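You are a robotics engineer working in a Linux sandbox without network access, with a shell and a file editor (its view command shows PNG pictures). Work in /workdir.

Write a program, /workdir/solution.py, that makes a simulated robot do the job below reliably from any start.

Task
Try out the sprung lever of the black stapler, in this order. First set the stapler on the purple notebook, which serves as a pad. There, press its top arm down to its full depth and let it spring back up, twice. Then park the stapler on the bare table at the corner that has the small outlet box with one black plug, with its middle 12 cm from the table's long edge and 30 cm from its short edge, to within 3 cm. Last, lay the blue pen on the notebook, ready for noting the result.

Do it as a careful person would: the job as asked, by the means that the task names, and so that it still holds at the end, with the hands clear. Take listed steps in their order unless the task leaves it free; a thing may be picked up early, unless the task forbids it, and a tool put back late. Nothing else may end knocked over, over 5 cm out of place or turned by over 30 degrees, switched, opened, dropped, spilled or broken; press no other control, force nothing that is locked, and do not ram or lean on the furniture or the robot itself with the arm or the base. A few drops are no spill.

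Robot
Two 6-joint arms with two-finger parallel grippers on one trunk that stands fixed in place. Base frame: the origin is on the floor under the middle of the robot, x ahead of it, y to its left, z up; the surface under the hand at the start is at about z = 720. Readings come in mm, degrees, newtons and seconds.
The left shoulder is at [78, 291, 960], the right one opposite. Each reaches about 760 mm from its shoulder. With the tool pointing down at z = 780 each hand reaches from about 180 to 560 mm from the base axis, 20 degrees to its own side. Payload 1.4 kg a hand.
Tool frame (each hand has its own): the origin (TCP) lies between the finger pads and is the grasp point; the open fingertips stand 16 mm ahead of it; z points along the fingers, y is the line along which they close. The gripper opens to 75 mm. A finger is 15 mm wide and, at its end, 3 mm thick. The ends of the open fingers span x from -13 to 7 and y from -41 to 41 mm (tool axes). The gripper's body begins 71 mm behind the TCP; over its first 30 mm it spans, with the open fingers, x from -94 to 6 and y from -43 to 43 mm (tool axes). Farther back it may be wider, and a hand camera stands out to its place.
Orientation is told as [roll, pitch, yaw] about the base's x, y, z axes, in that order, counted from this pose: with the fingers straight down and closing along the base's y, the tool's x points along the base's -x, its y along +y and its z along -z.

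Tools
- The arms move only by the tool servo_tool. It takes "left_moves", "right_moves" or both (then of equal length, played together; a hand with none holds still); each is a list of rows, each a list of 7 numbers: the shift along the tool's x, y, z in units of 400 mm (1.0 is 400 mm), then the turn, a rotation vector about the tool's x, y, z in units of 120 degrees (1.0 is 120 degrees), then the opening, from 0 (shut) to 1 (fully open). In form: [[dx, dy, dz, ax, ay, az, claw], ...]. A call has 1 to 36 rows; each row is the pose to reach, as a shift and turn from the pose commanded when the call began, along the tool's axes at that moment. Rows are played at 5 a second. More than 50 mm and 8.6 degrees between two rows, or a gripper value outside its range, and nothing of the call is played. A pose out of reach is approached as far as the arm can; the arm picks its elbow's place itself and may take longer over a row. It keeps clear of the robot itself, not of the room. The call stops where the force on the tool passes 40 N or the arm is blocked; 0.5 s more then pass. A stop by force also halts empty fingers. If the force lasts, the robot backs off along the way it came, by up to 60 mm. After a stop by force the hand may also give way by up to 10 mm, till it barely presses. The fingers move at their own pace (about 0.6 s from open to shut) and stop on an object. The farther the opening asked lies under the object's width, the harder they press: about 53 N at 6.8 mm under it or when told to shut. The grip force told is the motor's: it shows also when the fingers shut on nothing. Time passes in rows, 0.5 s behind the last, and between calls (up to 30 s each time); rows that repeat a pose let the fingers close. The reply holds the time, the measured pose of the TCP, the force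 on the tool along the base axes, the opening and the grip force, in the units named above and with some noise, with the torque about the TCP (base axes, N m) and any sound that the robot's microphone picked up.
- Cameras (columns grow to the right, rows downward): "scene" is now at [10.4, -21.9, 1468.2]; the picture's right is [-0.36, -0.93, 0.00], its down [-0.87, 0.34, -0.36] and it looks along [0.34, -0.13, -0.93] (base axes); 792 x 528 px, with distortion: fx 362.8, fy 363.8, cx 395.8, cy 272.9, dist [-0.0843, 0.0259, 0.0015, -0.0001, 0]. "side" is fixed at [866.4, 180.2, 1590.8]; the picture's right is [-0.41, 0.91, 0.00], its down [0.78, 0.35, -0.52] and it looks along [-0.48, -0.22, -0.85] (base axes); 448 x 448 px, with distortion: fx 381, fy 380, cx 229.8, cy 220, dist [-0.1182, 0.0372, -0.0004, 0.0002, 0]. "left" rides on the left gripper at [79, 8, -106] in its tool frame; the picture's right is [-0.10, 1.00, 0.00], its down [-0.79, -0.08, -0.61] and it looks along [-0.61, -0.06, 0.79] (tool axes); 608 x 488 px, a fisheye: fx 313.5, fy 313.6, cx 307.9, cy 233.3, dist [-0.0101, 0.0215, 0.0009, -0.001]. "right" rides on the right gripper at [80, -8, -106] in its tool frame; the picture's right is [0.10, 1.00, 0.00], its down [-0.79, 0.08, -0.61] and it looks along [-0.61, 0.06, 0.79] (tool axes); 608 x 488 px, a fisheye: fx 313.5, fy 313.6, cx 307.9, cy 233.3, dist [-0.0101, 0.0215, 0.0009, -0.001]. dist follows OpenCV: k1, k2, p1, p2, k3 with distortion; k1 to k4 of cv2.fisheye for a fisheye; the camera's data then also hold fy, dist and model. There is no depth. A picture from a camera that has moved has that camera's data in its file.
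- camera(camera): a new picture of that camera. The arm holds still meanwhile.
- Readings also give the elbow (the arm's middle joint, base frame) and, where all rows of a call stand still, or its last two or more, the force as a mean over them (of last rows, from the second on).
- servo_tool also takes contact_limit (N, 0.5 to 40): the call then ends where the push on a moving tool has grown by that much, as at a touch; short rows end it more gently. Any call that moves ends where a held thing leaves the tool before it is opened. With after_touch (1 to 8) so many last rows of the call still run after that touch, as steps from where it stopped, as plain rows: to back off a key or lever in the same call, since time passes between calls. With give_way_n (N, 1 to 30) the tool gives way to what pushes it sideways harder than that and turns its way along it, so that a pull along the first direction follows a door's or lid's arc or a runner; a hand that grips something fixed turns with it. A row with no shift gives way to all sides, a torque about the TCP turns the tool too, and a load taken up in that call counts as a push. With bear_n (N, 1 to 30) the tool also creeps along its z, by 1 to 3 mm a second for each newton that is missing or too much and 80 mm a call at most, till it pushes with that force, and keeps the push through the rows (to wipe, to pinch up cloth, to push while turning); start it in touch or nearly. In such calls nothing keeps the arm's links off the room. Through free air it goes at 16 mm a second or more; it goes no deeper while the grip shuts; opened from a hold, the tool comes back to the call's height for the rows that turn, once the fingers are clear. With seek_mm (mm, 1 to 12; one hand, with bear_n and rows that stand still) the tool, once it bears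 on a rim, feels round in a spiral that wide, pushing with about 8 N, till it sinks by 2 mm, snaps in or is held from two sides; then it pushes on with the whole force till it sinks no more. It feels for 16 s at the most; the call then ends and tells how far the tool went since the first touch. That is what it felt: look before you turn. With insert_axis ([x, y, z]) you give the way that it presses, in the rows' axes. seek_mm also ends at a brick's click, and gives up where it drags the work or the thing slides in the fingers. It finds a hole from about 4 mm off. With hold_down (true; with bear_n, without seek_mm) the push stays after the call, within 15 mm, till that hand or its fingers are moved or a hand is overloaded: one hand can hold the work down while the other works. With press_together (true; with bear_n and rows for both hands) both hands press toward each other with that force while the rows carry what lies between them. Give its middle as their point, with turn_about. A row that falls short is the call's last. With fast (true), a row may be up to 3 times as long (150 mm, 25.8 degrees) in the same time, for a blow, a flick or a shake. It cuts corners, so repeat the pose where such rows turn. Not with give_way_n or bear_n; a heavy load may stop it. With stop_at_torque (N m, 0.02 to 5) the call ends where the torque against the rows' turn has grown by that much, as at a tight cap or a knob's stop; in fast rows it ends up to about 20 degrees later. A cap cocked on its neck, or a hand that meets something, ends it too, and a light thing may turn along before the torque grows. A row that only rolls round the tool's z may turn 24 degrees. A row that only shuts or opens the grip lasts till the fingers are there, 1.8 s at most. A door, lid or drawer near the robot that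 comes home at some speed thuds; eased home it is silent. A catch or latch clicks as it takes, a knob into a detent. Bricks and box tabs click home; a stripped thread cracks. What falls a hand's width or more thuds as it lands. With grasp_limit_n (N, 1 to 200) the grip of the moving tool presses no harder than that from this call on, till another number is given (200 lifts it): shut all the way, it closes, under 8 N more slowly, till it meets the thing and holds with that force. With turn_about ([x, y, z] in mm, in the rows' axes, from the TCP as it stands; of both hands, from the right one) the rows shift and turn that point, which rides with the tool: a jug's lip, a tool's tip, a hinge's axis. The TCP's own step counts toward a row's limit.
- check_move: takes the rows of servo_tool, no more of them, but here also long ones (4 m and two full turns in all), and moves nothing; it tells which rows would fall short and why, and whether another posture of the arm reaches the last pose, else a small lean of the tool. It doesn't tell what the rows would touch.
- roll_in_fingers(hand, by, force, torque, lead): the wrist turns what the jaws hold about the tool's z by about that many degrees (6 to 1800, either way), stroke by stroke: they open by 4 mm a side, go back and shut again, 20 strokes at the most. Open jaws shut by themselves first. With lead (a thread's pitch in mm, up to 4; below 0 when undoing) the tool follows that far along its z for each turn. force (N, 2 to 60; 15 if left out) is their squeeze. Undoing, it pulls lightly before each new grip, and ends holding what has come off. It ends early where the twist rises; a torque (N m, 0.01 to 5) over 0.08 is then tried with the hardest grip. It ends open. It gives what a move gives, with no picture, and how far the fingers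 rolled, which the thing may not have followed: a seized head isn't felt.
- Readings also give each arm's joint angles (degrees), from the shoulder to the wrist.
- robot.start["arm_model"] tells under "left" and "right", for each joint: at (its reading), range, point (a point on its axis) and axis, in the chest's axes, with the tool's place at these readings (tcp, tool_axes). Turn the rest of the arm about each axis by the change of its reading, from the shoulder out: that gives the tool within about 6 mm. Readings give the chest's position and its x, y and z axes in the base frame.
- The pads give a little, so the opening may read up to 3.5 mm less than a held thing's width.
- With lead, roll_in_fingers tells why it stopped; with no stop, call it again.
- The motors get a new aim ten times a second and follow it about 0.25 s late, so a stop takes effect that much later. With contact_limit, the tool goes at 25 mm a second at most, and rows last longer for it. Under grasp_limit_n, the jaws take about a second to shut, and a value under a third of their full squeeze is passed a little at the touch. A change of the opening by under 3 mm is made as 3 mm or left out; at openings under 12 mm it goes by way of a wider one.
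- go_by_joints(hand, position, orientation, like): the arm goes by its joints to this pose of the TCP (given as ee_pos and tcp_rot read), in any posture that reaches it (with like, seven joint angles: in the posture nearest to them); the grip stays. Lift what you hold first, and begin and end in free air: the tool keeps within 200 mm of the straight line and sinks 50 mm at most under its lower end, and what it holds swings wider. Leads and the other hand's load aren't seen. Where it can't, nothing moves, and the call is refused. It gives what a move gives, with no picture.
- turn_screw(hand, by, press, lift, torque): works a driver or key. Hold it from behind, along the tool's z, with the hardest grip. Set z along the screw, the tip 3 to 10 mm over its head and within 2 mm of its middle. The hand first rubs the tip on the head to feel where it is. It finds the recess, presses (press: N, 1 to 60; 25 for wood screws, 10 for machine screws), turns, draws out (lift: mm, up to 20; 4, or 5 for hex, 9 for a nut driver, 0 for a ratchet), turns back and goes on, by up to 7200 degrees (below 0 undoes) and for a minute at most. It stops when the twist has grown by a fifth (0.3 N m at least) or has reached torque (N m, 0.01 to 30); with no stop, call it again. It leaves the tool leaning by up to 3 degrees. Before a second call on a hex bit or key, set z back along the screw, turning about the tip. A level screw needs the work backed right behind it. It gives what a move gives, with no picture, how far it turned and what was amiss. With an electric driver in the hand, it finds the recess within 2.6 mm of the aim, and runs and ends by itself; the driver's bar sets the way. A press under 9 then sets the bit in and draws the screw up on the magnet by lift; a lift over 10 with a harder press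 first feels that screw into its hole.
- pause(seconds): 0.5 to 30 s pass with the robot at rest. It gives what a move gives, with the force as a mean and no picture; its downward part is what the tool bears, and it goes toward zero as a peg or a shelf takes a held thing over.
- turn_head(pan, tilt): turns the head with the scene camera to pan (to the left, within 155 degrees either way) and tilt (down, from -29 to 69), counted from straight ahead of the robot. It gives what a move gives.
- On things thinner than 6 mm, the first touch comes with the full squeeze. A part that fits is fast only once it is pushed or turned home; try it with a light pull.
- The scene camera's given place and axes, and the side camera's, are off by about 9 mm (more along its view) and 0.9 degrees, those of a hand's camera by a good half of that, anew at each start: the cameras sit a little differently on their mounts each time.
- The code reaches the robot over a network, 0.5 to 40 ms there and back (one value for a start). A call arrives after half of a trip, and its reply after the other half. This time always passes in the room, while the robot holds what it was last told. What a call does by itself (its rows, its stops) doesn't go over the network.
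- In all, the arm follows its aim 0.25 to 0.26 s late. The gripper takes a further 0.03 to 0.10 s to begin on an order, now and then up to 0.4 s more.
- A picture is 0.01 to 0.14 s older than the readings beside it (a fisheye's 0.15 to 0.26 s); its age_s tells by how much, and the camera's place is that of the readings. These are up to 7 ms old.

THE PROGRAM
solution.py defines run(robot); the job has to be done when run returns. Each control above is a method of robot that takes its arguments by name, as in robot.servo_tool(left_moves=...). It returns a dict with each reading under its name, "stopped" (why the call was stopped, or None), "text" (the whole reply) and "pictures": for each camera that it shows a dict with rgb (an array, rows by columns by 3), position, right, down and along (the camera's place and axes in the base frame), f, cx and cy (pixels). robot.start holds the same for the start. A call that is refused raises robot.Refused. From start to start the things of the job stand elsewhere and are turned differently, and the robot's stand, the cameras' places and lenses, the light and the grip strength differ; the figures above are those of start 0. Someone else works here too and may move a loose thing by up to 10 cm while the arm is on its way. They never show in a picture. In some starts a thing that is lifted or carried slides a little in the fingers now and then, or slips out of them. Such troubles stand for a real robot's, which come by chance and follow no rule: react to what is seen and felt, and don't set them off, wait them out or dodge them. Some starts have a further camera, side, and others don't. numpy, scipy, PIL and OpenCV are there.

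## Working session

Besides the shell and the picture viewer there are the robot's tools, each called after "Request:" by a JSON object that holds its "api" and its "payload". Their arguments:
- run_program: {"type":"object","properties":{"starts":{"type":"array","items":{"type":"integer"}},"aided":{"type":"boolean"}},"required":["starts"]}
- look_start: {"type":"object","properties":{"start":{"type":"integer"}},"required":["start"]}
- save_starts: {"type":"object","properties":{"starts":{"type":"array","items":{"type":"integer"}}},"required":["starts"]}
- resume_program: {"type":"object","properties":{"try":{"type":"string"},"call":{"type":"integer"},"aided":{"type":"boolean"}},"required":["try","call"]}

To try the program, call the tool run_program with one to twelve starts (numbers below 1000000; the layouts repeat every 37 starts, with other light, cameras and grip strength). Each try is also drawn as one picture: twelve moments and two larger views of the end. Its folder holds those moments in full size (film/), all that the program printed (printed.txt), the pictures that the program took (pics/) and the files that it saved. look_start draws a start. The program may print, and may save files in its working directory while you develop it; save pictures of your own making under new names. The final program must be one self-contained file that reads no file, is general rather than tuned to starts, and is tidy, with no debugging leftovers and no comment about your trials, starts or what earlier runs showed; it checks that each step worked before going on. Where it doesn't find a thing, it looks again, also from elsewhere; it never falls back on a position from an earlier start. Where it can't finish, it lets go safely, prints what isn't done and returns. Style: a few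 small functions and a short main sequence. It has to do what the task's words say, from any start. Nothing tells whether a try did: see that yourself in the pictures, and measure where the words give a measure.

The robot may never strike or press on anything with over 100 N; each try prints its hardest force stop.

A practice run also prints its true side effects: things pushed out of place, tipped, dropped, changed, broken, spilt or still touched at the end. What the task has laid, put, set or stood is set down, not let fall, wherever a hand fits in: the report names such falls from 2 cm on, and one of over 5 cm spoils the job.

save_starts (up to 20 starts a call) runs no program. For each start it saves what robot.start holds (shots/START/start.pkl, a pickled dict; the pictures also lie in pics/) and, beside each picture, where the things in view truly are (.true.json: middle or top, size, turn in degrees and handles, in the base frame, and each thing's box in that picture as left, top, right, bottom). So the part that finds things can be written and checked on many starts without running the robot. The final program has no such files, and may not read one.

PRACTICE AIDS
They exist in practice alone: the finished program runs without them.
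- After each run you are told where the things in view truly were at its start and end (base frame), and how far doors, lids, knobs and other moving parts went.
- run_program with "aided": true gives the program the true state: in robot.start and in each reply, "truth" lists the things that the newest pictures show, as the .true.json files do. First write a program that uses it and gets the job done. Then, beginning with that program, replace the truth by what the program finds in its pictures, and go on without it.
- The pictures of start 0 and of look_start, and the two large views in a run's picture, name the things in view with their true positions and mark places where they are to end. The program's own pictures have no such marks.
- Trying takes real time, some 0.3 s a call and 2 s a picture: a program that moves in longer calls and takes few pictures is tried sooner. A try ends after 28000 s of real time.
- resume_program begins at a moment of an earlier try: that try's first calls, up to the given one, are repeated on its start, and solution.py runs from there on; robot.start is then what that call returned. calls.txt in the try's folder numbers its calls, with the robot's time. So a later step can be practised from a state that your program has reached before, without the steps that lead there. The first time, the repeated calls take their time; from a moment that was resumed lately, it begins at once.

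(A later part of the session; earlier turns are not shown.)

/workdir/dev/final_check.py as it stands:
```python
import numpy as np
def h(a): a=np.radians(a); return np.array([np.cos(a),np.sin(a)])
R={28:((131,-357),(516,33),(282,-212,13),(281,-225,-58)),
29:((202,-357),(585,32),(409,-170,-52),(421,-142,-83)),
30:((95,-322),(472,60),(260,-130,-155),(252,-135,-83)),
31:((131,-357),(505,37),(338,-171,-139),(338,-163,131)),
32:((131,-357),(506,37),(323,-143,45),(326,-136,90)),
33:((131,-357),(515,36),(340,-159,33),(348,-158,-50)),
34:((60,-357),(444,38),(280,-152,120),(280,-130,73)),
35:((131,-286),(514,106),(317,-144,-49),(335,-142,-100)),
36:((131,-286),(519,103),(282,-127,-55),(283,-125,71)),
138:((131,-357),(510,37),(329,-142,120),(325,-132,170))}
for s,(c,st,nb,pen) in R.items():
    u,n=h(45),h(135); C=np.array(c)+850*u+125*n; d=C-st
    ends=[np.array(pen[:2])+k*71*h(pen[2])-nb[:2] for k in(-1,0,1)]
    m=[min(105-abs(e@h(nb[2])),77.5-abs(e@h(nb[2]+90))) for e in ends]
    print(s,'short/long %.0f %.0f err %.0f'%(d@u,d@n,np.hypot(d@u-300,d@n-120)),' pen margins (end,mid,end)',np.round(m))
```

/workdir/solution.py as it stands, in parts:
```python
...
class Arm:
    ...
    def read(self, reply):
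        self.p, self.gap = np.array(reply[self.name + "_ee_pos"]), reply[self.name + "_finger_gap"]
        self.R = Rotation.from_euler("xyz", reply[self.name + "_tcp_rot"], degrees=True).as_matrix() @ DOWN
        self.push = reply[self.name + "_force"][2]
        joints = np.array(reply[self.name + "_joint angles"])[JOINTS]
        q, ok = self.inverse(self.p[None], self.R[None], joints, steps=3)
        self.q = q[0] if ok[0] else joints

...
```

Request:
{"api": "run_program", "payload": {"starts": [163,164,165,166,167,168,169,170,171,172,173,174]}}

```text
start 163: the program ran to its end; ended at 339 s after 252 calls; force stops 0; side effects: none; picture: runs/037_start163/film.png
truly, at the start (base frame, mm): stapler middle [422.0, 66.0, 736.0], turned -135.0 degrees; notebook middle [306.0, -124.0, 726.0], turned 133.0 degrees; stapler arm middle [421.0, 65.0, 761.0], turned to -0.0 degrees (shut 0.0, open 9.0); table front edge top [166.0, -322.0, 720.0], turned -135.0 degrees; pen middle [665.0, 185.0, 725.0], turned 42.0 degrees; test probe middle [491.0, -222.0, 726.0], turned -135.0 degrees; printed wheel middle [580.0, -158.0, 760.0], turned to 0.0 degrees (shut 0.0, open 360.0); motor test rig middle [631.0, -107.0, 751.0], turned -135.0 degrees; long link middle [373.0, -401.0, 728.0], turned -127.0 degrees; USB cable middle [590.0, -277.0, 735.0]; red meter lead middle [442.0, -392.0, 726.0]; speed knob middle [665.0, -54.0, 752.0], turned to 0.0 degrees (shut 0.0, open 270.0); USB plug middle [672.0, -173.0, 752.0], turned -141.0 degrees; black meter lead middle [693.0, -141.0, 732.0]; insulated screwdriver middle [220.0, -478.0, 726.0], turned 135.0 degrees; meter dial middle [633.0, -344.0, 755.0], turned to 0.0 degrees (shut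 0.0, open 270.0)
truly, at the end (base frame, mm): stapler middle [540.0, 74.0, 736.0], turned -48.0 degrees; notebook middle [306.0, -124.0, 726.0], turned 133.0 degrees; stapler arm middle [541.0, 73.0, 761.0], turned to -0.0 degrees (shut 0.0, open 9.0); table front edge top [166.0, -322.0, 720.0], turned -135.0 degrees; pen middle [313.0, -106.0, 738.0], turned -108.0 degrees; short link middle [246.0, -516.0, 728.0], turned -155.0 degrees; insulated screwdriver middle [220.0, -478.0, 726.0], turned 135.0 degrees; enter key middle [409.0, -642.0, 739.0], slid to -0.0 (shut 0.0, open 2.0); circuit board middle [127.0, -608.0, 726.0], turned -130.0 degrees; long link middle [373.0, -401.0, 728.0], turned -127.0 degrees; cross screwdriver middle [177.0, -714.0, 735.0], turned -131.0 degrees; space bar middle [500.0, -527.0, 739.0], slid to -0.0 (shut 0.0, open 2.0); laptop middle [493.0, -565.0, 729.0], turned -142.0 degrees; red meter lead middle [442.0, -392.0, 726.0]; solder dispenser middle [254.0, -770.0, 729.0], turned 145.0 degrees; laptop lid middle [585.0, -685.0, 847.0], turned to 112.1 degrees (shut 0.0, open 130.0)
truly, parts that move: stapler arm turns from 0 (shut) to 9 (open) degrees: -0 at the start, -0 to 9 on the way, -0 at the end; printed wheel turns from 0 (shut) to 360 (open) degrees: 0 at the start, 0 to 0 on the way, 0 at the end; speed knob turns from 0 (shut) to 270 (open) degrees: 0 at the start, 0 to 0 on the way, 0 at the end; meter dial turns from 0 (shut) to 270 (open) degrees: 0 at the start, 0 to 0 on the way, 0 at the end; enter key slides from 0 (shut) to 2 (open) mm: -0 at the start, -0 to -0 on the way, -0 at the end; space bar slides from 0 (shut) to 2 (open) mm: -0 at the start, -0 to -0 on the way, -0 at the end; laptop lid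 turns from 0 (shut) to 130 (open) degrees: 112.1 at the start, 112.1 to 112.1 on the way, 112.1 at the end; test button slides from 0 (shut) to 2 (open) mm: -0 at the start, -0 to -0 on the way, -0 at the end
Done.

start 164: the program ran to its end; ended at 327 s after 239 calls; force stops 0; side effects: none; picture: runs/037_start164/film.png
truly, at the start (base frame, mm): stapler middle [441.0, 61.0, 736.0], turned -135.0 degrees; notebook middle [284.0, -160.0, 726.0], turned -135.0 degrees; stapler arm middle [440.0, 60.0, 761.0], turned to -0.0 degrees (shut 0.0, open 9.0); table front edge top [96.0, -392.0, 720.0], turned -135.0 degrees; pen middle [592.0, 103.0, 725.0], turned -168.0 degrees; printed wheel middle [509.0, -229.0, 760.0], turned to 0.0 degrees (shut 0.0, open 360.0); test probe middle [420.0, -293.0, 726.0], turned -135.0 degrees; motor test rig middle [560.0, -178.0, 751.0], turned -135.0 degrees; speed knob middle [595.0, -125.0, 752.0], turned to 0.0 degrees (shut 0.0, open 270.0); direction switch middle [611.0, -151.0, 756.0], turned to -0.0 degrees (shut -25.0, open 25.0); USB plug middle [601.0, -244.0, 752.0], turned -141.0 degrees; USB cable middle [519.0, -347.0, 735.0]; black meter lead middle [622.0, -212.0, 732.0]; link wire middle [657.0, -217.0, 731.0], turned -141.0 degrees; link wire middle [657.0, -224.0, 731.0], turned -141.0 degrees; link wire middle [656.0, -231.0, 731.0], turned -141.0 degrees
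truly, at the end (base frame, mm): stapler middle [482.0, -1.0, 736.0], turned -64.0 degrees; notebook middle [284.0, -160.0, 726.0], turned -135.0 degrees; stapler arm middle [483.0, -2.0, 761.0], turned to -0.0 degrees (shut 0.0, open 9.0); table front edge top [96.0, -392.0, 720.0], turned -135.0 degrees; pen middle [288.0, -158.0, 737.0], turned 104.0 degrees; long link middle [302.0, -472.0, 728.0], turned -127.0 degrees; red meter lead middle [371.0, -463.0, 726.0]; short link middle [175.0, -587.0, 728.0], turned -155.0 degrees; insulated screwdriver middle [149.0, -549.0, 726.0], turned 135.0 degrees; space bar middle [429.0, -598.0, 739.0], slid to -0.0 (shut 0.0, open 2.0); laptop middle [423.0, -636.0, 729.0], turned -142.0 degrees; enter key middle [338.0, -713.0, 739.0], slid to -0.0 (shut 0.0, open 2.0); laptop lid middle [515.0, -756.0, 847.0], turned to 112.1 degrees (shut 0.0, open 130.0); circuit board middle [57.0, -679.0, 726.0], turned -130.0 degrees; test probe middle [420.0, -293.0, 726.0], turned -135.0 degrees; meter dial middle [562.0, -414.0, 755.0], turned to 0.0 degrees (shut 0.0, open 270.0)
truly, parts that move: stapler arm turns from 0 (shut) to 9 (open) degrees: -0 at the start, -0 to 9 on the way, -0 at the end; printed wheel turns from 0 (shut) to 360 (open) degrees: 0 at the start, 0 to 0 on the way, 0 at the end; speed knob turns from 0 (shut) to 270 (open) degrees: 0 at the start, 0 to 0 on the way, 0 at the end; direction switch turns from -25 (shut) to 25 (open) degrees: -0 at the start, -0 to -0 on the way, -0 at the end; space bar slides from 0 (shut) to 2 (open) mm: -0 at the start, -0 to -0 on the way, -0 at the end; enter key slides from 0 (shut) to 2 (open) mm: -0 at the start, -0 to -0 on the way, -0 at the end; laptop lid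 turns from 0 (shut) to 130 (open) degrees: 112.1 at the start, 112.1 to 112.1 on the way, 112.1 at the end; meter dial turns from 0 (shut) to 270 (open) degrees: 0 at the start, 0 to 0 on the way, 0 at the end
Done.

start 165: the program ran to its end; ended at 312 s after 233 calls; force stops 0; side effects: none; picture: runs/037_start165/film.png
truly, at the start (base frame, mm): stapler middle [471.0, -3.0, 736.0], turned -135.0 degrees; notebook middle [298.0, -173.0, 726.0], turned -46.0 degrees; stapler arm middle [470.0, -4.0, 761.0], turned to -0.0 degrees (shut 0.0, open 9.0); table front edge top [95.0, -392.0, 720.0], turned -135.0 degrees; pen middle [569.0, 151.0, 725.0], turned -22.0 degrees; printed wheel middle [509.0, -229.0, 760.0], turned to 0.0 degrees (shut 0.0, open 360.0); test probe middle [420.0, -293.0, 726.0], turned -135.0 degrees; motor test rig middle [560.0, -178.0, 751.0], turned -135.0 degrees; speed knob middle [595.0, -125.0, 752.0], turned to 0.0 degrees (shut 0.0, open 270.0); USB plug middle [601.0, -244.0, 752.0], turned -141.0 degrees; USB cable middle [519.0, -347.0, 735.0]; black meter lead middle [622.0, -212.0, 732.0]; link wire middle [657.0, -218.0, 731.0], turned -141.0 degrees; link wire middle [657.0, -224.0, 731.0], turned -141.0 degrees; link wire middle [656.0, -231.0, 731.0], turned -141.0 degrees; link wire middle [656.0, -238.0, 731.0], turned -141.0 degrees
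truly, at the end (base frame, mm): stapler middle [479.0, 1.0, 736.0], turned -130.0 degrees; notebook middle [298.0, -174.0, 726.0], turned -47.0 degrees; stapler arm middle [479.0, 0.0, 761.0], turned to -0.0 degrees (shut 0.0, open 9.0); table front edge top [95.0, -392.0, 720.0], turned -135.0 degrees; pen middle [302.0, -166.0, 737.0], turned -94.0 degrees; long link middle [302.0, -472.0, 728.0], turned -127.0 degrees; short link middle [175.0, -587.0, 728.0], turned -155.0 degrees; insulated screwdriver middle [149.0, -549.0, 726.0], turned 135.0 degrees; red meter lead middle [371.0, -463.0, 726.0]; space bar middle [429.0, -598.0, 739.0], slid to -0.0 (shut 0.0, open 2.0); enter key middle [338.0, -713.0, 739.0], slid to -0.0 (shut 0.0, open 2.0); laptop middle [423.0, -636.0, 729.0], turned -142.0 degrees; laptop lid middle [514.0, -756.0, 847.0], turned to 112.1 degrees (shut 0.0, open 130.0); circuit board middle [57.0, -679.0, 726.0], turned -130.0 degrees; test probe middle [420.0, -293.0, 726.0], turned -135.0 degrees; cross screwdriver middle [106.0, -785.0, 735.0], turned -131.0 degrees
truly, parts that move: stapler arm turns from 0 (shut) to 9 (open) degrees: -0 at the start, -0 to 9 on the way, -0 at the end; printed wheel turns from 0 (shut) to 360 (open) degrees: 0 at the start, 0 to 0 on the way, 0 at the end; speed knob turns from 0 (shut) to 270 (open) degrees: 0 at the start, 0 to 0 on the way, 0 at the end; space bar slides from 0 (shut) to 2 (open) mm: -0 at the start, -0 to -0 on the way, -0 at the end; laptop lid turns from 0 (shut) to 130 (open) degrees: 112.1 at the start, 112.1 to 112.1 on the way, 112.1 at the end; meter dial turns from 0 (shut) to 270 (open) degrees: 0 at the start, 0 to 0 on the way, 0 at the end; enter key slides from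 0 (shut) to 2 (open) mm: -0 at the start, -0 to -0 on the way, -0 at the end; laptop power key slides from 0 (shut) to 2 (open) mm: -0 at the start, -0 to -0 on the way, -0 at the end
Done.

start 166: the program ran to its end; ended at 325 s after 234 calls; force stops 0; side effects: none; picture: runs/037_start166/film.png
truly, at the start (base frame, mm): stapler middle [511.0, 3.0, 736.0], turned -135.0 degrees; notebook middle [293.0, -105.0, 726.0], turned -14.0 degrees; stapler arm middle [510.0, 2.0, 761.0], turned to -0.0 degrees (shut 0.0, open 9.0); table front edge top [96.0, -322.0, 720.0], turned -135.0 degrees; pen middle [648.0, 244.0, 725.0], turned 97.0 degrees; printed wheel middle [509.0, -158.0, 760.0], turned to 0.0 degrees (shut 0.0, open 360.0); test probe middle [420.0, -222.0, 726.0], turned -135.0 degrees; motor test rig middle [560.0, -107.0, 751.0], turned -135.0 degrees; speed knob middle [595.0, -54.0, 752.0], turned to 0.0 degrees (shut 0.0, open 270.0); USB cable middle [519.0, -276.0, 735.0]; USB plug middle [601.0, -173.0, 752.0], turned -141.0 degrees; black meter lead middle [622.0, -141.0, 732.0]; long link middle [302.0, -401.0, 728.0], turned -127.0 degrees; red meter lead middle [371.0, -392.0, 726.0]; meter dial middle [562.0, -344.0, 755.0], turned to 0.0 degrees (shut 0.0, open 270.0); test button middle [676.0, -113.0, 735.0], slid to -0.0 (shut 0.0, open 2.0)
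truly, at the end (base frame, mm): stapler middle [475.0, 70.0, 736.0], turned -80.0 degrees; notebook middle [293.0, -105.0, 726.0], turned -14.0 degrees; stapler arm middle [475.0, 68.0, 761.0], turned to -0.0 degrees (shut 0.0, open 9.0); table front edge top [96.0, -322.0, 720.0], turned -135.0 degrees; pen middle [299.0, -99.0, 737.0], turned 99.0 degrees; enter key middle [338.0, -642.0, 739.0], slid to -0.0 (shut 0.0, open 2.0); space bar middle [429.0, -527.0, 739.0], slid to -0.0 (shut 0.0, open 2.0); short link middle [175.0, -516.0, 728.0], turned -155.0 degrees; long link middle [302.0, -401.0, 728.0], turned -127.0 degrees; laptop middle [423.0, -565.0, 729.0], turned -142.0 degrees; insulated screwdriver middle [149.0, -478.0, 726.0], turned 135.0 degrees; red meter lead middle [371.0, -392.0, 726.0]; laptop lid middle [515.0, -685.0, 847.0], turned to 112.1 degrees (shut 0.0, open 130.0); circuit board middle [57.0, -608.0, 726.0], turned -130.0 degrees; cross screwdriver middle [106.0, -714.0, 735.0], turned -131.0 degrees; solder dispenser middle [184.0, -770.0, 729.0], turned 145.0 degrees
truly, parts that move: stapler arm turns from 0 (shut) to 9 (open) degrees: -0 at the start, -0 to 9 on the way, -0 at the end; printed wheel turns from 0 (shut) to 360 (open) degrees: 0 at the start, 0 to 0 on the way, 0 at the end; speed knob turns from 0 (shut) to 270 (open) degrees: 0 at the start, 0 to 0 on the way, 0 at the end; meter dial turns from 0 (shut) to 270 (open) degrees: 0 at the start, 0 to 0 on the way, 0 at the end; test button slides from 0 (shut) to 2 (open) mm: -0 at the start, -0 to -0 on the way, -0 at the end; enter key slides from 0 (shut) to 2 (open) mm: -0 at the start, -0 to -0 on the way, -0 at the end; space bar slides from 0 (shut) to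 2 (open) mm: -0 at the start, -0 to -0 on the way, -0 at the end; laptop lid turns from 0 (shut) to 130 (open) degrees: 112.1 at the start, 112.1 to 112.1 on the way, 112.1 at the end
Done.

start 167: the program ran to its end; ended at 352 s after 252 calls; force stops 0; side effects: none; picture: runs/037_start167/film.png
truly, at the start (base frame, mm): stapler middle [429.0, 4.0, 736.0], turned -135.0 degrees; notebook middle [256.0, -283.0, 726.0], turned -132.0 degrees; stapler arm middle [428.0, 3.0, 761.0], turned to -0.0 degrees (shut 0.0, open 9.0); table front edge top [131.0, -428.0, 720.0], turned -135.0 degrees; pen middle [570.0, 127.0, 725.0], turned -107.0 degrees; printed wheel middle [545.0, -264.0, 760.0], turned to 0.0 degrees (shut 0.0, open 360.0); test probe middle [456.0, -328.0, 726.0], turned -135.0 degrees; motor test rig middle [595.0, -214.0, 751.0], turned -135.0 degrees; speed knob middle [630.0, -160.0, 752.0], turned to 0.0 degrees (shut 0.0, open 270.0); USB plug middle [637.0, -279.0, 752.0], turned -141.0 degrees; USB cable middle [554.0, -383.0, 735.0]; black meter lead middle [657.0, -247.0, 732.0]; long link middle [337.0, -507.0, 728.0], turned -127.0 degrees; red meter lead middle [406.0, -498.0, 726.0]; link wire middle [692.0, -253.0, 731.0], turned -141.0 degrees; link wire middle [692.0, -260.0, 731.0], turned -141.0 degrees
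truly, at the end (base frame, mm): stapler middle [511.0, -32.0, 736.0], turned -48.0 degrees; notebook middle [256.0, -283.0, 726.0], turned -132.0 degrees; stapler arm middle [512.0, -33.0, 761.0], turned to -0.0 degrees (shut 0.0, open 9.0); table front edge top [131.0, -428.0, 720.0], turned -135.0 degrees; pen middle [259.0, -282.0, 739.0], turned -84.0 degrees; long link middle [337.0, -507.0, 728.0], turned -127.0 degrees; insulated screwdriver middle [185.0, -584.0, 726.0], turned 135.0 degrees; red meter lead middle [406.0, -498.0, 726.0]; short link middle [210.0, -622.0, 728.0], turned -155.0 degrees; space bar middle [464.0, -633.0, 739.0], slid to -0.0 (shut 0.0, open 2.0); laptop middle [458.0, -672.0, 729.0], turned -142.0 degrees; enter key middle [373.0, -748.0, 739.0], slid to -0.0 (shut 0.0, open 2.0); test probe middle [456.0, -328.0, 726.0], turned -135.0 degrees; circuit board middle [92.0, -714.0, 726.0], turned -130.0 degrees; USB cable middle [554.0, -383.0, 735.0]; meter dial middle [597.0, -450.0, 755.0], turned to 0.0 degrees (shut 0.0, open 270.0)
truly, parts that move: stapler arm turns from 0 (shut) to 9 (open) degrees: -0 at the start, -0 to 9 on the way, -0 at the end; printed wheel turns from 0 (shut) to 360 (open) degrees: 0 at the start, 0 to 0 on the way, 0 at the end; speed knob turns from 0 (shut) to 270 (open) degrees: 0 at the start, 0 to 0 on the way, 0 at the end; space bar slides from 0 (shut) to 2 (open) mm: -0 at the start, -0 to -0 on the way, -0 at the end; enter key slides from 0 (shut) to 2 (open) mm: -0 at the start, -0 to -0 on the way, -0 at the end; meter dial turns from 0 (shut) to 270 (open) degrees: 0 at the start, 0 to 0 on the way, 0 at the end; laptop lid turns from 0 (shut) to 130 (open) degrees: 112.1 at the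 start, 112.1 to 112.1 on the way, 112.1 at the end; test button slides from 0 (shut) to 2 (open) mm: -0 at the start, -0 to -0 on the way, -0 at the end
Trouble with the step 'set stapler on notebook': the stapler is not where it was expected
Done.

start 168: the program ran to its end; ended at 336 s after 250 calls; force stops 0; side effects: none; picture: runs/037_start168/film.png
truly, at the start (base frame, mm): stapler middle [619.0, 24.0, 736.0], turned -135.0 degrees; notebook middle [354.0, -76.0, 726.0], turned 146.0 degrees; stapler arm middle [618.0, 23.0, 761.0], turned to -0.0 degrees (shut 0.0, open 9.0); table front edge top [166.0, -322.0, 720.0], turned -135.0 degrees; pen middle [635.0, 239.0, 725.0], turned 33.0 degrees; test probe middle [491.0, -222.0, 726.0], turned -135.0 degrees; printed wheel middle [580.0, -158.0, 760.0], turned to 0.0 degrees (shut 0.0, open 360.0); motor test rig middle [631.0, -107.0, 751.0], turned -135.0 degrees; long link middle [373.0, -401.0, 728.0], turned -127.0 degrees; USB cable middle [590.0, -276.0, 735.0]; speed knob middle [665.0, -54.0, 752.0], turned to 0.0 degrees (shut 0.0, open 270.0); red meter lead middle [442.0, -392.0, 726.0]; USB plug middle [672.0, -173.0, 752.0], turned -141.0 degrees; black meter lead middle [693.0, -141.0, 732.0]; insulated screwdriver middle [220.0, -478.0, 726.0], turned 135.0 degrees; meter dial middle [633.0, -344.0, 755.0], turned to 0.0 degrees (shut 0.0, open 270.0)
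truly, at the end (base frame, mm): stapler middle [539.0, 74.0, 736.0], turned -51.0 degrees; notebook middle [354.0, -76.0, 726.0], turned 146.0 degrees; stapler arm middle [540.0, 73.0, 761.0], turned to -0.0 degrees (shut 0.0, open 9.0); table front edge top [166.0, -322.0, 720.0], turned -135.0 degrees; pen middle [352.0, -62.0, 738.0], turned 21.0 degrees; short link middle [246.0, -516.0, 728.0], turned -155.0 degrees; insulated screwdriver middle [220.0, -478.0, 726.0], turned 135.0 degrees; enter key middle [409.0, -642.0, 739.0], slid to -0.0 (shut 0.0, open 2.0); long link middle [373.0, -401.0, 728.0], turned -127.0 degrees; circuit board middle [127.0, -608.0, 726.0], turned -130.0 degrees; cross screwdriver middle [177.0, -714.0, 735.0], turned -131.0 degrees; space bar middle [500.0, -527.0, 739.0], slid to -0.0 (shut 0.0, open 2.0); laptop middle [493.0, -565.0, 729.0], turned -142.0 degrees; red meter lead middle [442.0, -392.0, 726.0]; solder dispenser middle [255.0, -770.0, 729.0], turned 145.0 degrees; laptop lid middle [585.0, -685.0, 847.0], turned to 112.1 degrees (shut 0.0, open 130.0)
truly, parts that move: stapler arm turns from 0 (shut) to 9 (open) degrees: -0 at the start, -0 to 9 on the way, -0 at the end; printed wheel turns from 0 (shut) to 360 (open) degrees: 0 at the start, 0 to 0 on the way, 0 at the end; speed knob turns from 0 (shut) to 270 (open) degrees: 0 at the start, 0 to 0 on the way, 0 at the end; meter dial turns from 0 (shut) to 270 (open) degrees: 0 at the start, 0 to 0 on the way, 0 at the end; enter key slides from 0 (shut) to 2 (open) mm: -0 at the start, -0 to -0 on the way, -0 at the end; space bar slides from 0 (shut) to 2 (open) mm: -0 at the start, -0 to -0 on the way, -0 at the end; laptop lid turns from 0 (shut) to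 130 (open) degrees: 112.1 at the start, 112.1 to 112.1 on the way, 112.1 at the end; laptop power key slides from 0 (shut) to 2 (open) mm: -0 at the start, -0 to -0 on the way, -0 at the end
Done.

start 169: the program ran to its end; ended at 330 s after 239 calls; force stops 0; side effects: none; picture: runs/037_start169/film.png
truly, at the start (base frame, mm): stapler middle [602.0, -11.0, 736.0], turned -135.0 degrees; notebook middle [324.0, -144.0, 726.0], turned 67.0 degrees; stapler arm middle [601.0, -12.0, 761.0], turned to -0.0 degrees (shut 0.0, open 9.0); table front edge top [166.0, -322.0, 720.0], turned -135.0 degrees; pen middle [634.0, 216.0, 725.0], turned -21.0 degrees; test probe middle [491.0, -222.0, 726.0], turned -135.0 degrees; printed wheel middle [580.0, -158.0, 760.0], turned to 0.0 degrees (shut 0.0, open 360.0); long link middle [373.0, -401.0, 728.0], turned -127.0 degrees; red meter lead middle [442.0, -392.0, 726.0]; USB cable middle [590.0, -277.0, 735.0]; motor test rig middle [631.0, -107.0, 751.0], turned -135.0 degrees; speed knob middle [665.0, -54.0, 752.0], turned to 0.0 degrees (shut 0.0, open 270.0); USB plug middle [672.0, -173.0, 752.0], turned -141.0 degrees; insulated screwdriver middle [220.0, -478.0, 726.0], turned 135.0 degrees; meter dial middle [633.0, -344.0, 755.0], turned to 0.0 degrees (shut 0.0, open 270.0)
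truly, at the end (base frame, mm): stapler middle [543.0, 71.0, 736.0], turned 141.0 degrees; notebook middle [324.0, -144.0, 726.0], turned 67.0 degrees; stapler arm middle [542.0, 72.0, 761.0], turned to -0.0 degrees (shut 0.0, open 9.0); table front edge top [166.0, -322.0, 720.0], turned -135.0 degrees; pen middle [311.0, -145.0, 738.0], turned -26.0 degrees; short link middle [246.0, -516.0, 728.0], turned -155.0 degrees; insulated screwdriver middle [220.0, -478.0, 726.0], turned 135.0 degrees; enter key middle [409.0, -642.0, 739.0], slid to -0.0 (shut 0.0, open 2.0); long link middle [373.0, -401.0, 728.0], turned -127.0 degrees; circuit board middle [127.0, -608.0, 726.0], turned -130.0 degrees; space bar middle [500.0, -527.0, 739.0], slid to -0.0 (shut 0.0, open 2.0); red meter lead middle [442.0, -392.0, 726.0]; cross screwdriver middle [177.0, -714.0, 735.0], turned -131.0 degrees; laptop middle [493.0, -565.0, 729.0], turned -142.0 degrees; solder dispenser middle [254.0, -770.0, 729.0], turned 145.0 degrees; laptop lid middle [585.0, -685.0, 847.0], turned to 112.1 degrees (shut 0.0, open 130.0)
truly, parts that move: stapler arm turns from 0 (shut) to 9 (open) degrees: -0 at the start, -0 to 9 on the way, -0 at the end; printed wheel turns from 0 (shut) to 360 (open) degrees: 0 at the start, 0 to 0 on the way, 0 at the end; speed knob turns from 0 (shut) to 270 (open) degrees: 0 at the start, 0 to 0 on the way, 0 at the end; meter dial turns from 0 (shut) to 270 (open) degrees: 0 at the start, 0 to 0 on the way, 0 at the end; enter key slides from 0 (shut) to 2 (open) mm: -0 at the start, -0 to -0 on the way, -0 at the end; space bar slides from 0 (shut) to 2 (open) mm: -0 at the start, -0 to -0 on the way, -0 at the end; laptop lid turns from 0 (shut)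 to 130 (open) degrees: 112.1 at the start, 112.1 to 112.1 on the way, 112.1 at the end; test button slides from 0 (shut) to 2 (open) mm: -0 at the start, -0 to -0 on the way, -0 at the end
Done.

start 170: the program ran to its end; ended at 366 s after 259 calls; force stops 0; side effects: none; picture: runs/037_start170/film.png
truly, at the start (base frame, mm): stapler middle [476.0, 26.0, 736.0], turned -135.0 degrees; notebook middle [362.0, -164.0, 726.0], turned -37.0 degrees; stapler arm middle [475.0, 25.0, 761.0], turned to -0.0 degrees (shut 0.0, open 9.0); table front edge top [166.0, -392.0, 720.0], turned -135.0 degrees; pen middle [679.0, 224.0, 725.0], turned -55.0 degrees; test probe middle [491.0, -293.0, 726.0], turned -135.0 degrees; printed wheel middle [580.0, -229.0, 760.0], turned to 0.0 degrees (shut 0.0, open 360.0); long link middle [373.0, -472.0, 728.0], turned -127.0 degrees; motor test rig middle [631.0, -178.0, 751.0], turned -135.0 degrees; USB cable middle [590.0, -347.0, 735.0]; red meter lead middle [442.0, -463.0, 726.0]; speed knob middle [665.0, -125.0, 752.0], turned to 0.0 degrees (shut 0.0, open 270.0)
truly, at the end (base frame, mm): stapler middle [549.0, -4.0, 736.0], turned -133.0 degrees; notebook middle [362.0, -164.0, 726.0], turned -37.0 degrees; stapler arm middle [549.0, -5.0, 761.0], turned to -0.0 degrees (shut 0.0, open 9.0); table front edge top [166.0, -392.0, 720.0], turned -135.0 degrees; pen middle [367.0, -141.0, 739.0], turned -96.0 degrees; insulated screwdriver middle [220.0, -549.0, 726.0], turned 135.0 degrees; short link middle [246.0, -587.0, 728.0], turned -155.0 degrees; long link middle [373.0, -472.0, 728.0], turned -127.0 degrees; red meter lead middle [442.0, -463.0, 726.0]; space bar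 middle [500.0, -598.0, 739.0], slid to -0.0 (shut 0.0, open 2.0); enter key middle [409.0, -713.0, 739.0], slid to -0.0 (shut 0.0, open 2.0); circuit board middle [127.0, -679.0, 726.0], turned -130.0 degrees; laptop middle [493.0, -636.0, 729.0], turned -142.0 degrees; cross screwdriver middle [177.0, -785.0, 735.0], turned -131.0 degrees; test probe middle [491.0, -293.0, 726.0], turned -135.0 degrees; laptop lid middle [585.0, -756.0, 847.0], turned to 112.1 degrees (shut 0.0, open 130.0)
truly, parts that move: stapler arm turns from 0 (shut) to 9 (open) degrees: -0 at the start, -0 to 9 on the way, -0 at the end; printed wheel turns from 0 (shut) to 360 (open) degrees: 0 at the start, 0 to 0 on the way, 0 at the end; speed knob turns from 0 (shut) to 270 (open) degrees: 0 at the start, 0 to 0 on the way, 0 at the end; space bar slides from 0 (shut) to 2 (open) mm: -0 at the start, -0 to -0 on the way, -0 at the end; enter key slides from 0 (shut) to 2 (open) mm: -0 at the start, -0 to -0 on the way, -0 at the end; laptop lid turns from 0 (shut) to 130 (open) degrees: 112.1 at the start, 112.1 to 112.1 on the way, 112.1 at the end; test button slides from 0 (shut) to 2 (open) mm: -0 at the start, -0 to -0 on the way, -0 at the end; direction switch turns from -25 (shut) to 25 (open) degrees: -0 at the start, -0 to -0 on the way, -0 at the end
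Trouble with the step 'lay pen on notebook': the pen is not where it was expected
Trouble with the step 'lay pen on notebook': the left hand did not get where it was sent
Done.

start 171: the program ran to its end; ended at 346 s after 252 calls; force stops 0; side effects: none; picture: runs/037_start171/film.png
truly, at the start (base frame, mm): stapler middle [556.0, -29.0, 736.0], turned -135.0 degrees; notebook middle [293.0, -195.0, 726.0], turned 33.0 degrees; stapler arm middle [555.0, -30.0, 761.0], turned to -0.0 degrees (shut 0.0, open 9.0); table front edge top [131.0, -357.0, 720.0], turned -135.0 degrees; pen middle [703.0, 201.0, 725.0], turned -100.0 degrees; test probe middle [456.0, -257.0, 726.0], turned -135.0 degrees; printed wheel middle [545.0, -194.0, 760.0], turned to 0.0 degrees (shut 0.0, open 360.0); USB cable middle [554.0, -312.0, 735.0]; long link middle [337.0, -436.0, 728.0], turned -127.0 degrees; red meter lead middle [406.0, -428.0, 726.0]; motor test rig middle [595.0, -143.0, 751.0], turned -135.0 degrees; USB plug middle [637.0, -209.0, 752.0], turned -141.0 degrees; speed knob middle [630.0, -90.0, 752.0], turned to 0.0 degrees (shut 0.0, open 270.0); meter dial middle [597.0, -379.0, 755.0], turned to 0.0 degrees (shut 0.0, open 270.0); black meter lead middle [657.0, -176.0, 732.0]; multimeter middle [611.0, -391.0, 741.0], turned -131.0 degrees
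truly, at the end (base frame, mm): stapler middle [512.0, 37.0, 736.0], turned -83.0 degrees; notebook middle [293.0, -195.0, 726.0], turned 33.0 degrees; stapler arm middle [512.0, 36.0, 761.0], turned to -0.0 degrees (shut 0.0, open 9.0); table front edge top [131.0, -357.0, 720.0], turned -135.0 degrees; pen middle [300.0, -179.0, 739.0], turned 108.0 degrees; short link middle [210.0, -551.0, 728.0], turned -155.0 degrees; insulated screwdriver middle [185.0, -514.0, 726.0], turned 135.0 degrees; long link middle [337.0, -436.0, 728.0], turned -127.0 degrees; red meter lead middle [406.0, -428.0, 726.0]; space bar middle [464.0, -562.0, 739.0], slid to -0.0 (shut 0.0, open 2.0); enter key middle [373.0, -678.0, 739.0], slid to -0.0 (shut 0.0, open 2.0); laptop middle [458.0, -601.0, 729.0], turned -142.0 degrees; circuit board middle [92.0, -643.0, 726.0], turned -130.0 degrees; laptop lid middle [550.0, -721.0, 847.0], turned to 112.1 degrees (shut 0.0, open 130.0); cross screwdriver middle [141.0, -750.0, 735.0], turned -131.0 degrees; solder dispenser middle [219.0, -806.0, 729.0], turned 145.0 degrees
truly, parts that move: stapler arm turns from 0 (shut) to 9 (open) degrees: -0 at the start, -0 to 9 on the way, -0 at the end; printed wheel turns from 0 (shut) to 360 (open) degrees: 0 at the start, 0 to 0 on the way, 0 at the end; speed knob turns from 0 (shut) to 270 (open) degrees: 0 at the start, 0 to 0 on the way, 0 at the end; meter dial turns from 0 (shut) to 270 (open) degrees: 0 at the start, 0 to 0 on the way, 0 at the end; space bar slides from 0 (shut) to 2 (open) mm: -0 at the start, -0 to -0 on the way, -0 at the end; enter key slides from 0 (shut) to 2 (open) mm: -0 at the start, -0 to -0 on the way, -0 at the end; laptop lid turns from 0 (shut) to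 130 (open) degrees: 112.1 at the start, 112.1 to 112.1 on the way, 112.1 at the end; laptop power key slides from 0 (shut) to 2 (open) mm: -0 at the start, -0 to -0 on the way, -0 at the end
Done.

start 172: the program ran to its end; ended at 377 s after 278 calls; force stops 0; side effects: none; picture: runs/037_start172/film.png
truly, at the start (base frame, mm): stapler middle [617.0, 43.0, 736.0], turned -135.0 degrees; notebook middle [314.0, -133.0, 726.0], turned 1.0 degrees; stapler arm middle [616.0, 42.0, 761.0], turned to -0.0 degrees (shut 0.0, open 9.0); table front edge top [131.0, -357.0, 720.0], turned -135.0 degrees; pen middle [650.0, 199.0, 725.0], turned 22.0 degrees; test probe middle [456.0, -257.0, 726.0], turned -135.0 degrees; printed wheel middle [545.0, -194.0, 760.0], turned to 0.0 degrees (shut 0.0, open 360.0); motor test rig middle [595.0, -143.0, 751.0], turned -135.0 degrees; speed knob middle [630.0, -90.0, 752.0], turned to 0.0 degrees (shut 0.0, open 270.0); USB cable middle [554.0, -312.0, 735.0]; USB plug middle [637.0, -209.0, 752.0], turned -141.0 degrees; long link middle [337.0, -436.0, 728.0], turned -127.0 degrees; black meter lead middle [658.0, -176.0, 732.0]; red meter lead middle [406.0, -428.0, 726.0]; link wire middle [692.0, -182.0, 731.0], turned -141.0 degrees; link wire middle [692.0, -189.0, 731.0], turned -141.0 degrees
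truly, at the end (base frame, mm): stapler middle [508.0, 37.0, 736.0], turned -72.0 degrees; notebook middle [314.0, -133.0, 726.0], turned 1.0 degrees; stapler arm middle [509.0, 36.0, 761.0], turned to -0.0 degrees (shut 0.0, open 9.0); table front edge top [131.0, -357.0, 720.0], turned -135.0 degrees; pen middle [333.0, -120.0, 739.0], turned -60.0 degrees; short link middle [211.0, -551.0, 728.0], turned -155.0 degrees; insulated screwdriver middle [185.0, -514.0, 726.0], turned 135.0 degrees; long link middle [337.0, -436.0, 728.0], turned -127.0 degrees; enter key middle [373.0, -678.0, 739.0], slid to -0.0 (shut 0.0, open 2.0); red meter lead middle [406.0, -428.0, 726.0]; space bar middle [465.0, -562.0, 739.0], slid to -0.0 (shut 0.0, open 2.0); laptop middle [458.0, -601.0, 729.0], turned -142.0 degrees; circuit board middle [92.0, -643.0, 726.0], turned -130.0 degrees; laptop lid middle [550.0, -720.0, 847.0], turned to 112.1 degrees (shut 0.0, open 130.0); cross screwdriver middle [142.0, -750.0, 735.0], turned -131.0 degrees; solder dispenser middle [219.0, -806.0, 729.0], turned 145.0 degrees
truly, parts that move: stapler arm turns from 0 (shut) to 9 (open) degrees: -0 at the start, -0 to 9 on the way, -0 at the end; printed wheel turns from 0 (shut) to 360 (open) degrees: 0 at the start, 0 to 0 on the way, 0 at the end; speed knob turns from 0 (shut) to 270 (open) degrees: 0 at the start, 0 to 0 on the way, 0 at the end; enter key slides from 0 (shut) to 2 (open) mm: -0 at the start, -0 to -0 on the way, -0 at the end; space bar slides from 0 (shut) to 2 (open) mm: -0 at the start, -0 to -0 on the way, -0 at the end; laptop lid turns from 0 (shut) to 130 (open) degrees: 112.1 at the start, 112.1 to 112.1 on the way, 112.1 at the end; meter dial turns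 from 0 (shut) to 270 (open) degrees: 0 at the start, 0 to 0 on the way, 0 at the end; laptop power key slides from 0 (shut) to 2 (open) mm: -0 at the start, -0 to -0 on the way, -0 at the end
Trouble with the step 'lay pen on notebook': the pen has moved
Done.

start 173: the program ran to its end; ended at 331 s after 253 calls; force stops 0; side effects: none; picture: runs/037_start173/film.png
truly, at the start (base frame, mm): stapler middle [493.0, 77.0, 736.0], turned -135.0 degrees; notebook middle [349.0, -199.0, 726.0], turned 98.0 degrees; stapler arm middle [492.0, 76.0, 761.0], turned to -0.0 degrees (shut 0.0, open 9.0); table front edge top [202.0, -357.0, 720.0], turned -135.0 degrees; pen middle [694.0, 195.0, 725.0], turned -142.0 degrees; test probe middle [526.0, -257.0, 726.0], turned -135.0 degrees; printed wheel middle [615.0, -194.0, 760.0], turned to 0.0 degrees (shut 0.0, open 360.0); long link middle [408.0, -436.0, 728.0], turned -127.0 degrees; red meter lead middle [477.0, -428.0, 726.0]; motor test rig middle [666.0, -143.0, 751.0], turned -135.0 degrees; USB cable middle [625.0, -312.0, 735.0]; speed knob middle [701.0, -90.0, 752.0], turned to 0.0 degrees (shut 0.0, open 270.0); insulated screwdriver middle [256.0, -513.0, 726.0], turned 135.0 degrees
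truly, at the end (base frame, mm): stapler middle [586.0, 37.0, 736.0], turned -141.0 degrees; notebook middle [349.0, -198.0, 726.0], turned 98.0 degrees; stapler arm middle [585.0, 36.0, 761.0], turned to -0.0 degrees (shut 0.0, open 9.0); table front edge top [202.0, -357.0, 720.0], turned -135.0 degrees; pen middle [340.0, -183.0, 739.0], turned 143.0 degrees; short link middle [281.0, -551.0, 728.0], turned -155.0 degrees; insulated screwdriver middle [256.0, -513.0, 726.0], turned 135.0 degrees; circuit board middle [163.0, -643.0, 726.0], turned -130.0 degrees; long link middle [408.0, -436.0, 728.0], turned -127.0 degrees; enter key middle [444.0, -678.0, 739.0], slid to -0.0 (shut 0.0, open 2.0); cross screwdriver middle [212.0, -749.0, 735.0], turned -131.0 degrees; red meter lead middle [477.0, -428.0, 726.0]; space bar middle [535.0, -562.0, 739.0], slid to -0.0 (shut 0.0, open 2.0); laptop middle [529.0, -601.0, 729.0], turned -142.0 degrees; solder dispenser middle [290.0, -806.0, 729.0], turned 145.0 degrees; laptop lid middle [621.0, -720.0, 847.0], turned to 112.1 degrees (shut 0.0, open 130.0)
truly, parts that move: stapler arm turns from 0 (shut) to 9 (open) degrees: -0 at the start, -0 to 9 on the way, -0 at the end; printed wheel turns from 0 (shut) to 360 (open) degrees: 0 at the start, 0 to 0 on the way, 0 at the end; speed knob turns from 0 (shut) to 270 (open) degrees: 0 at the start, 0 to 0 on the way, 0 at the end; enter key slides from 0 (shut) to 2 (open) mm: -0 at the start, -0 to -0 on the way, -0 at the end; space bar slides from 0 (shut) to 2 (open) mm: -0 at the start, -0 to -0 on the way, -0 at the end; laptop lid turns from 0 (shut) to 130 (open) degrees: 112.1 at the start, 112.1 to 112.1 on the way, 112.1 at the end; test button slides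 from 0 (shut) to 2 (open) mm: -0 at the start, -0 to -0 on the way, -0 at the end; direction switch turns from -25 (shut) to 25 (open) degrees: -0 at the start, -0 to -0 on the way, -0 at the end
Done.

start 174: the program ran to its end; ended at 359 s after 260 calls; force stops 0; side effects: none; picture: runs/037_start174/film.png
truly, at the start (base frame, mm): stapler middle [445.0, -34.0, 736.0], turned -135.0 degrees; notebook middle [262.0, -189.0, 726.0], turned 116.0 degrees; stapler arm middle [444.0, -35.0, 761.0], turned to -0.0 degrees (shut 0.0, open 9.0); pen middle [603.0, 171.0, 725.0], turned -175.0 degrees; test probe middle [420.0, -222.0, 726.0], turned -135.0 degrees; printed wheel middle [509.0, -158.0, 760.0], turned to 0.0 degrees (shut 0.0, open 360.0); motor test rig middle [560.0, -107.0, 751.0], turned -135.0 degrees; speed knob middle [595.0, -54.0, 752.0], turned to 0.0 degrees (shut 0.0, open 270.0); USB cable middle [519.0, -276.0, 735.0]; USB plug middle [601.0, -173.0, 752.0], turned -141.0 degrees; long link middle [302.0, -401.0, 728.0], turned -127.0 degrees; red meter lead middle [371.0, -392.0, 726.0]; black meter lead middle [622.0, -141.0, 732.0]; meter dial middle [562.0, -344.0, 755.0], turned to 0.0 degrees (shut 0.0, open 270.0); wire connector middle [672.0, -290.0, 881.0], turned -147.0 degrees; breadboard middle [672.0, -155.0, 730.0], turned -141.0 degrees
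truly, at the end (base frame, mm): stapler middle [478.0, 71.0, 736.0], turned -71.0 degrees; notebook middle [263.0, -189.0, 726.0], turned 116.0 degrees; stapler arm middle [478.0, 70.0, 761.0], turned to -0.0 degrees (shut 0.0, open 9.0); table front edge top [96.0, -322.0, 720.0], turned -135.0 degrees; pen middle [276.0, -166.0, 739.0], turned 72.0 degrees; enter key middle [338.0, -642.0, 739.0], slid to -0.0 (shut 0.0, open 2.0); short link middle [175.0, -516.0, 728.0], turned -155.0 degrees; space bar middle [429.0, -527.0, 739.0], slid to -0.0 (shut 0.0, open 2.0); laptop middle [423.0, -565.0, 729.0], turned -142.0 degrees; insulated screwdriver middle [149.0, -478.0, 726.0], turned 135.0 degrees; long link middle [302.0, -401.0, 728.0], turned -127.0 degrees; laptop lid middle [515.0, -685.0, 847.0], turned to 112.1 degrees (shut 0.0, open 130.0); red meter lead middle [371.0, -392.0, 726.0]; cross screwdriver middle [106.0, -714.0, 735.0], turned -131.0 degrees; circuit board middle [57.0, -608.0, 726.0], turned -130.0 degrees; solder dispenser middle [184.0, -770.0, 729.0], turned 145.0 degrees
truly, parts that move: stapler arm turns from 0 (shut) to 9 (open) degrees: -0 at the start, -0 to 9 on the way, -0 at the end; printed wheel turns from 0 (shut) to 360 (open) degrees: 0 at the start, 0 to 0 on the way, 0 at the end; speed knob turns from 0 (shut) to 270 (open) degrees: 0 at the start, 0 to 0 on the way, 0 at the end; meter dial turns from 0 (shut) to 270 (open) degrees: 0 at the start, 0 to 0 on the way, 0 at the end; enter key slides from 0 (shut) to 2 (open) mm: -0 at the start, -0 to -0 on the way, -0 at the end; space bar slides from 0 (shut) to 2 (open) mm: -0 at the start, -0 to -0 on the way, -0 at the end; laptop lid turns from 0 (shut) to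 130 (open) degrees: 112.1 at the start, 112.1 to 112.1 on the way, 112.1 at the end; direction switch turns from -25 (shut) to 25 (open) degrees: -0 at the start, -0 to -0 on the way, -0 at the end
Trouble with the step 'set stapler on notebook': the stapler has moved
Done.
```

```bash
cd /workdir/dev; python3 - <<'E'
import numpy as np,re
s=open('final_check.py').read()
new='''R={163:((166,-322),(540,74),(306,-124,133),(313,-106,-108)),
164:((96,-392),(482,-1),(284,-160,-135),(288,-158,104)),
165:((95,-392),(479,1),(298,-174,-47),(302,-166,-94)),
166:((96,-322),(475,70),(293,-105,-14),(299,-99,99)),
167:((131,-428),(511,-32),(256,-283,-132),(259,-282,-84)),
168:((166,-322),(539,74),(354,-76,146),(352,-62,21)),
169:((166,-322),(543,71),(324,-144,67),(311,-145,-26)),
170:((166,-392),(549,-4),(362,-164,-37),(367,-141,-96)),
171:((131,-357),(512,37),(293,-195,33),(300,-179,108)),
172:((131,-357),(508,37),(314,-133,1),(333,-120,-60)),
173:((202,-357),(586,37),(349,-198,98),(340,-183,143)),
174:((96,-322),(478,71),(263,-189,116),(276,-166,72))}
'''
exec(s[:s.index('R={')]+new+s[s.index('for s,'):])
from PIL import Image,ImageDraw
import glob
im=Image.new('RGB',(4*330,3*250))
for k,n in enumerate(range(163,175)):
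    p=Image.open(sorted(glob.glob(f'../runs/037_start{n}/pics/*_scene.png'))[-1]).convert('RGB').crop((240,130,636,430)).resize((330,250),Image.LANCZOS)
    ImageDraw.Draw(p).text((4,4),str(n),fill='yellow'); im.paste(p,(k%4*330,k//4*250))
im.save('../tmp/ends037.png')
E
md5sum ../solution.py ../runs/037_start163/solution.py
```

```text
163 short/long 306 109 err 12  pen margins (end,mid,end) [-2. 60. 33.]
164 short/long 301 121 err 2  pen margins (end,mid,end) [15. 76. 18.]
165 short/long 301 119 err 1  pen margins (end,mid,end) [17. 69. 34.]
166 short/long 305 116 err 6  pen margins (end,mid,end) [19. 70.  5.]
167 short/long 301 114 err 6  pen margins (end,mid,end) [26. 76. 23.]
168 short/long 306 109 err 13  pen margins (end,mid,end) [30. 67.  9.]
169 short/long 306 114 err 8  pen margins (end,mid,end) [-5. 66. 18.]
170 short/long 305 121 err 5  pen margins (end,mid,end) [-5. 56. 38.]
171 short/long 302 116 err 5  pen margins (end,mid,end) [19. 68. -1.]
172 short/long 305 113 err 9  pen margins (end,mid,end) [ 3. 65. 28.]
173 short/long 300 118 err 2  pen margins (end,mid,end) [34. 71. 20.]
174 short/long 302 117 err 3  pen margins (end,mid,end) [50. 56.  6.]
696921cec54eb7438a9877280a5fdbb2  ../solution.py
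696921cec54eb7438a9877280a5fdbb2  ../runs/037_start163/solution.py
```

View /workdir/tmp/ends037.png

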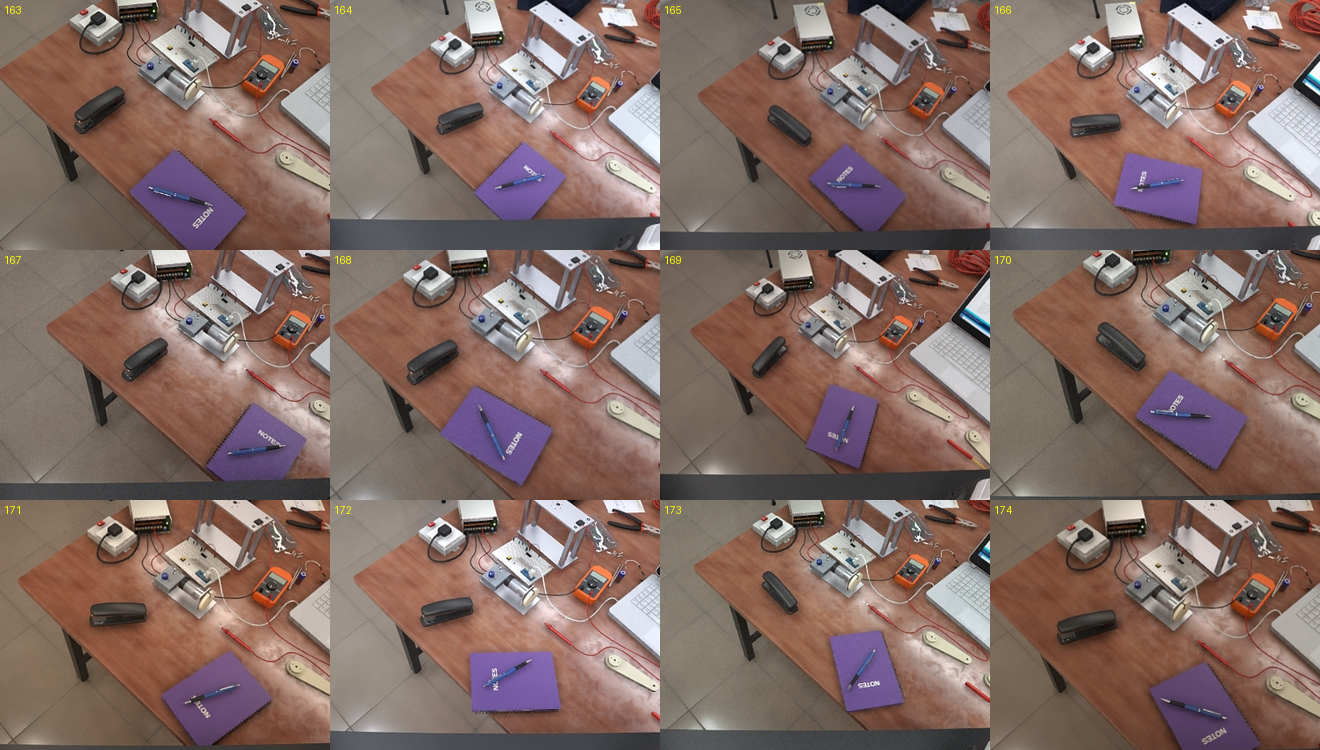

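```bash
cd /workdir && md5sum solution.py && wc -l solution.py && python3 -c "import ast;ast.parse(open('solution.py').read());print('parses')" && grep -nE "open\(|imread|np\.load|pickle|truth|imwrite" solution.py; ls runs | tail -3
```

```text
696921cec54eb7438a9877280a5fdbb2  solution.py
1142 solution.py
parses
037_start172
037_start173
037_start174
```

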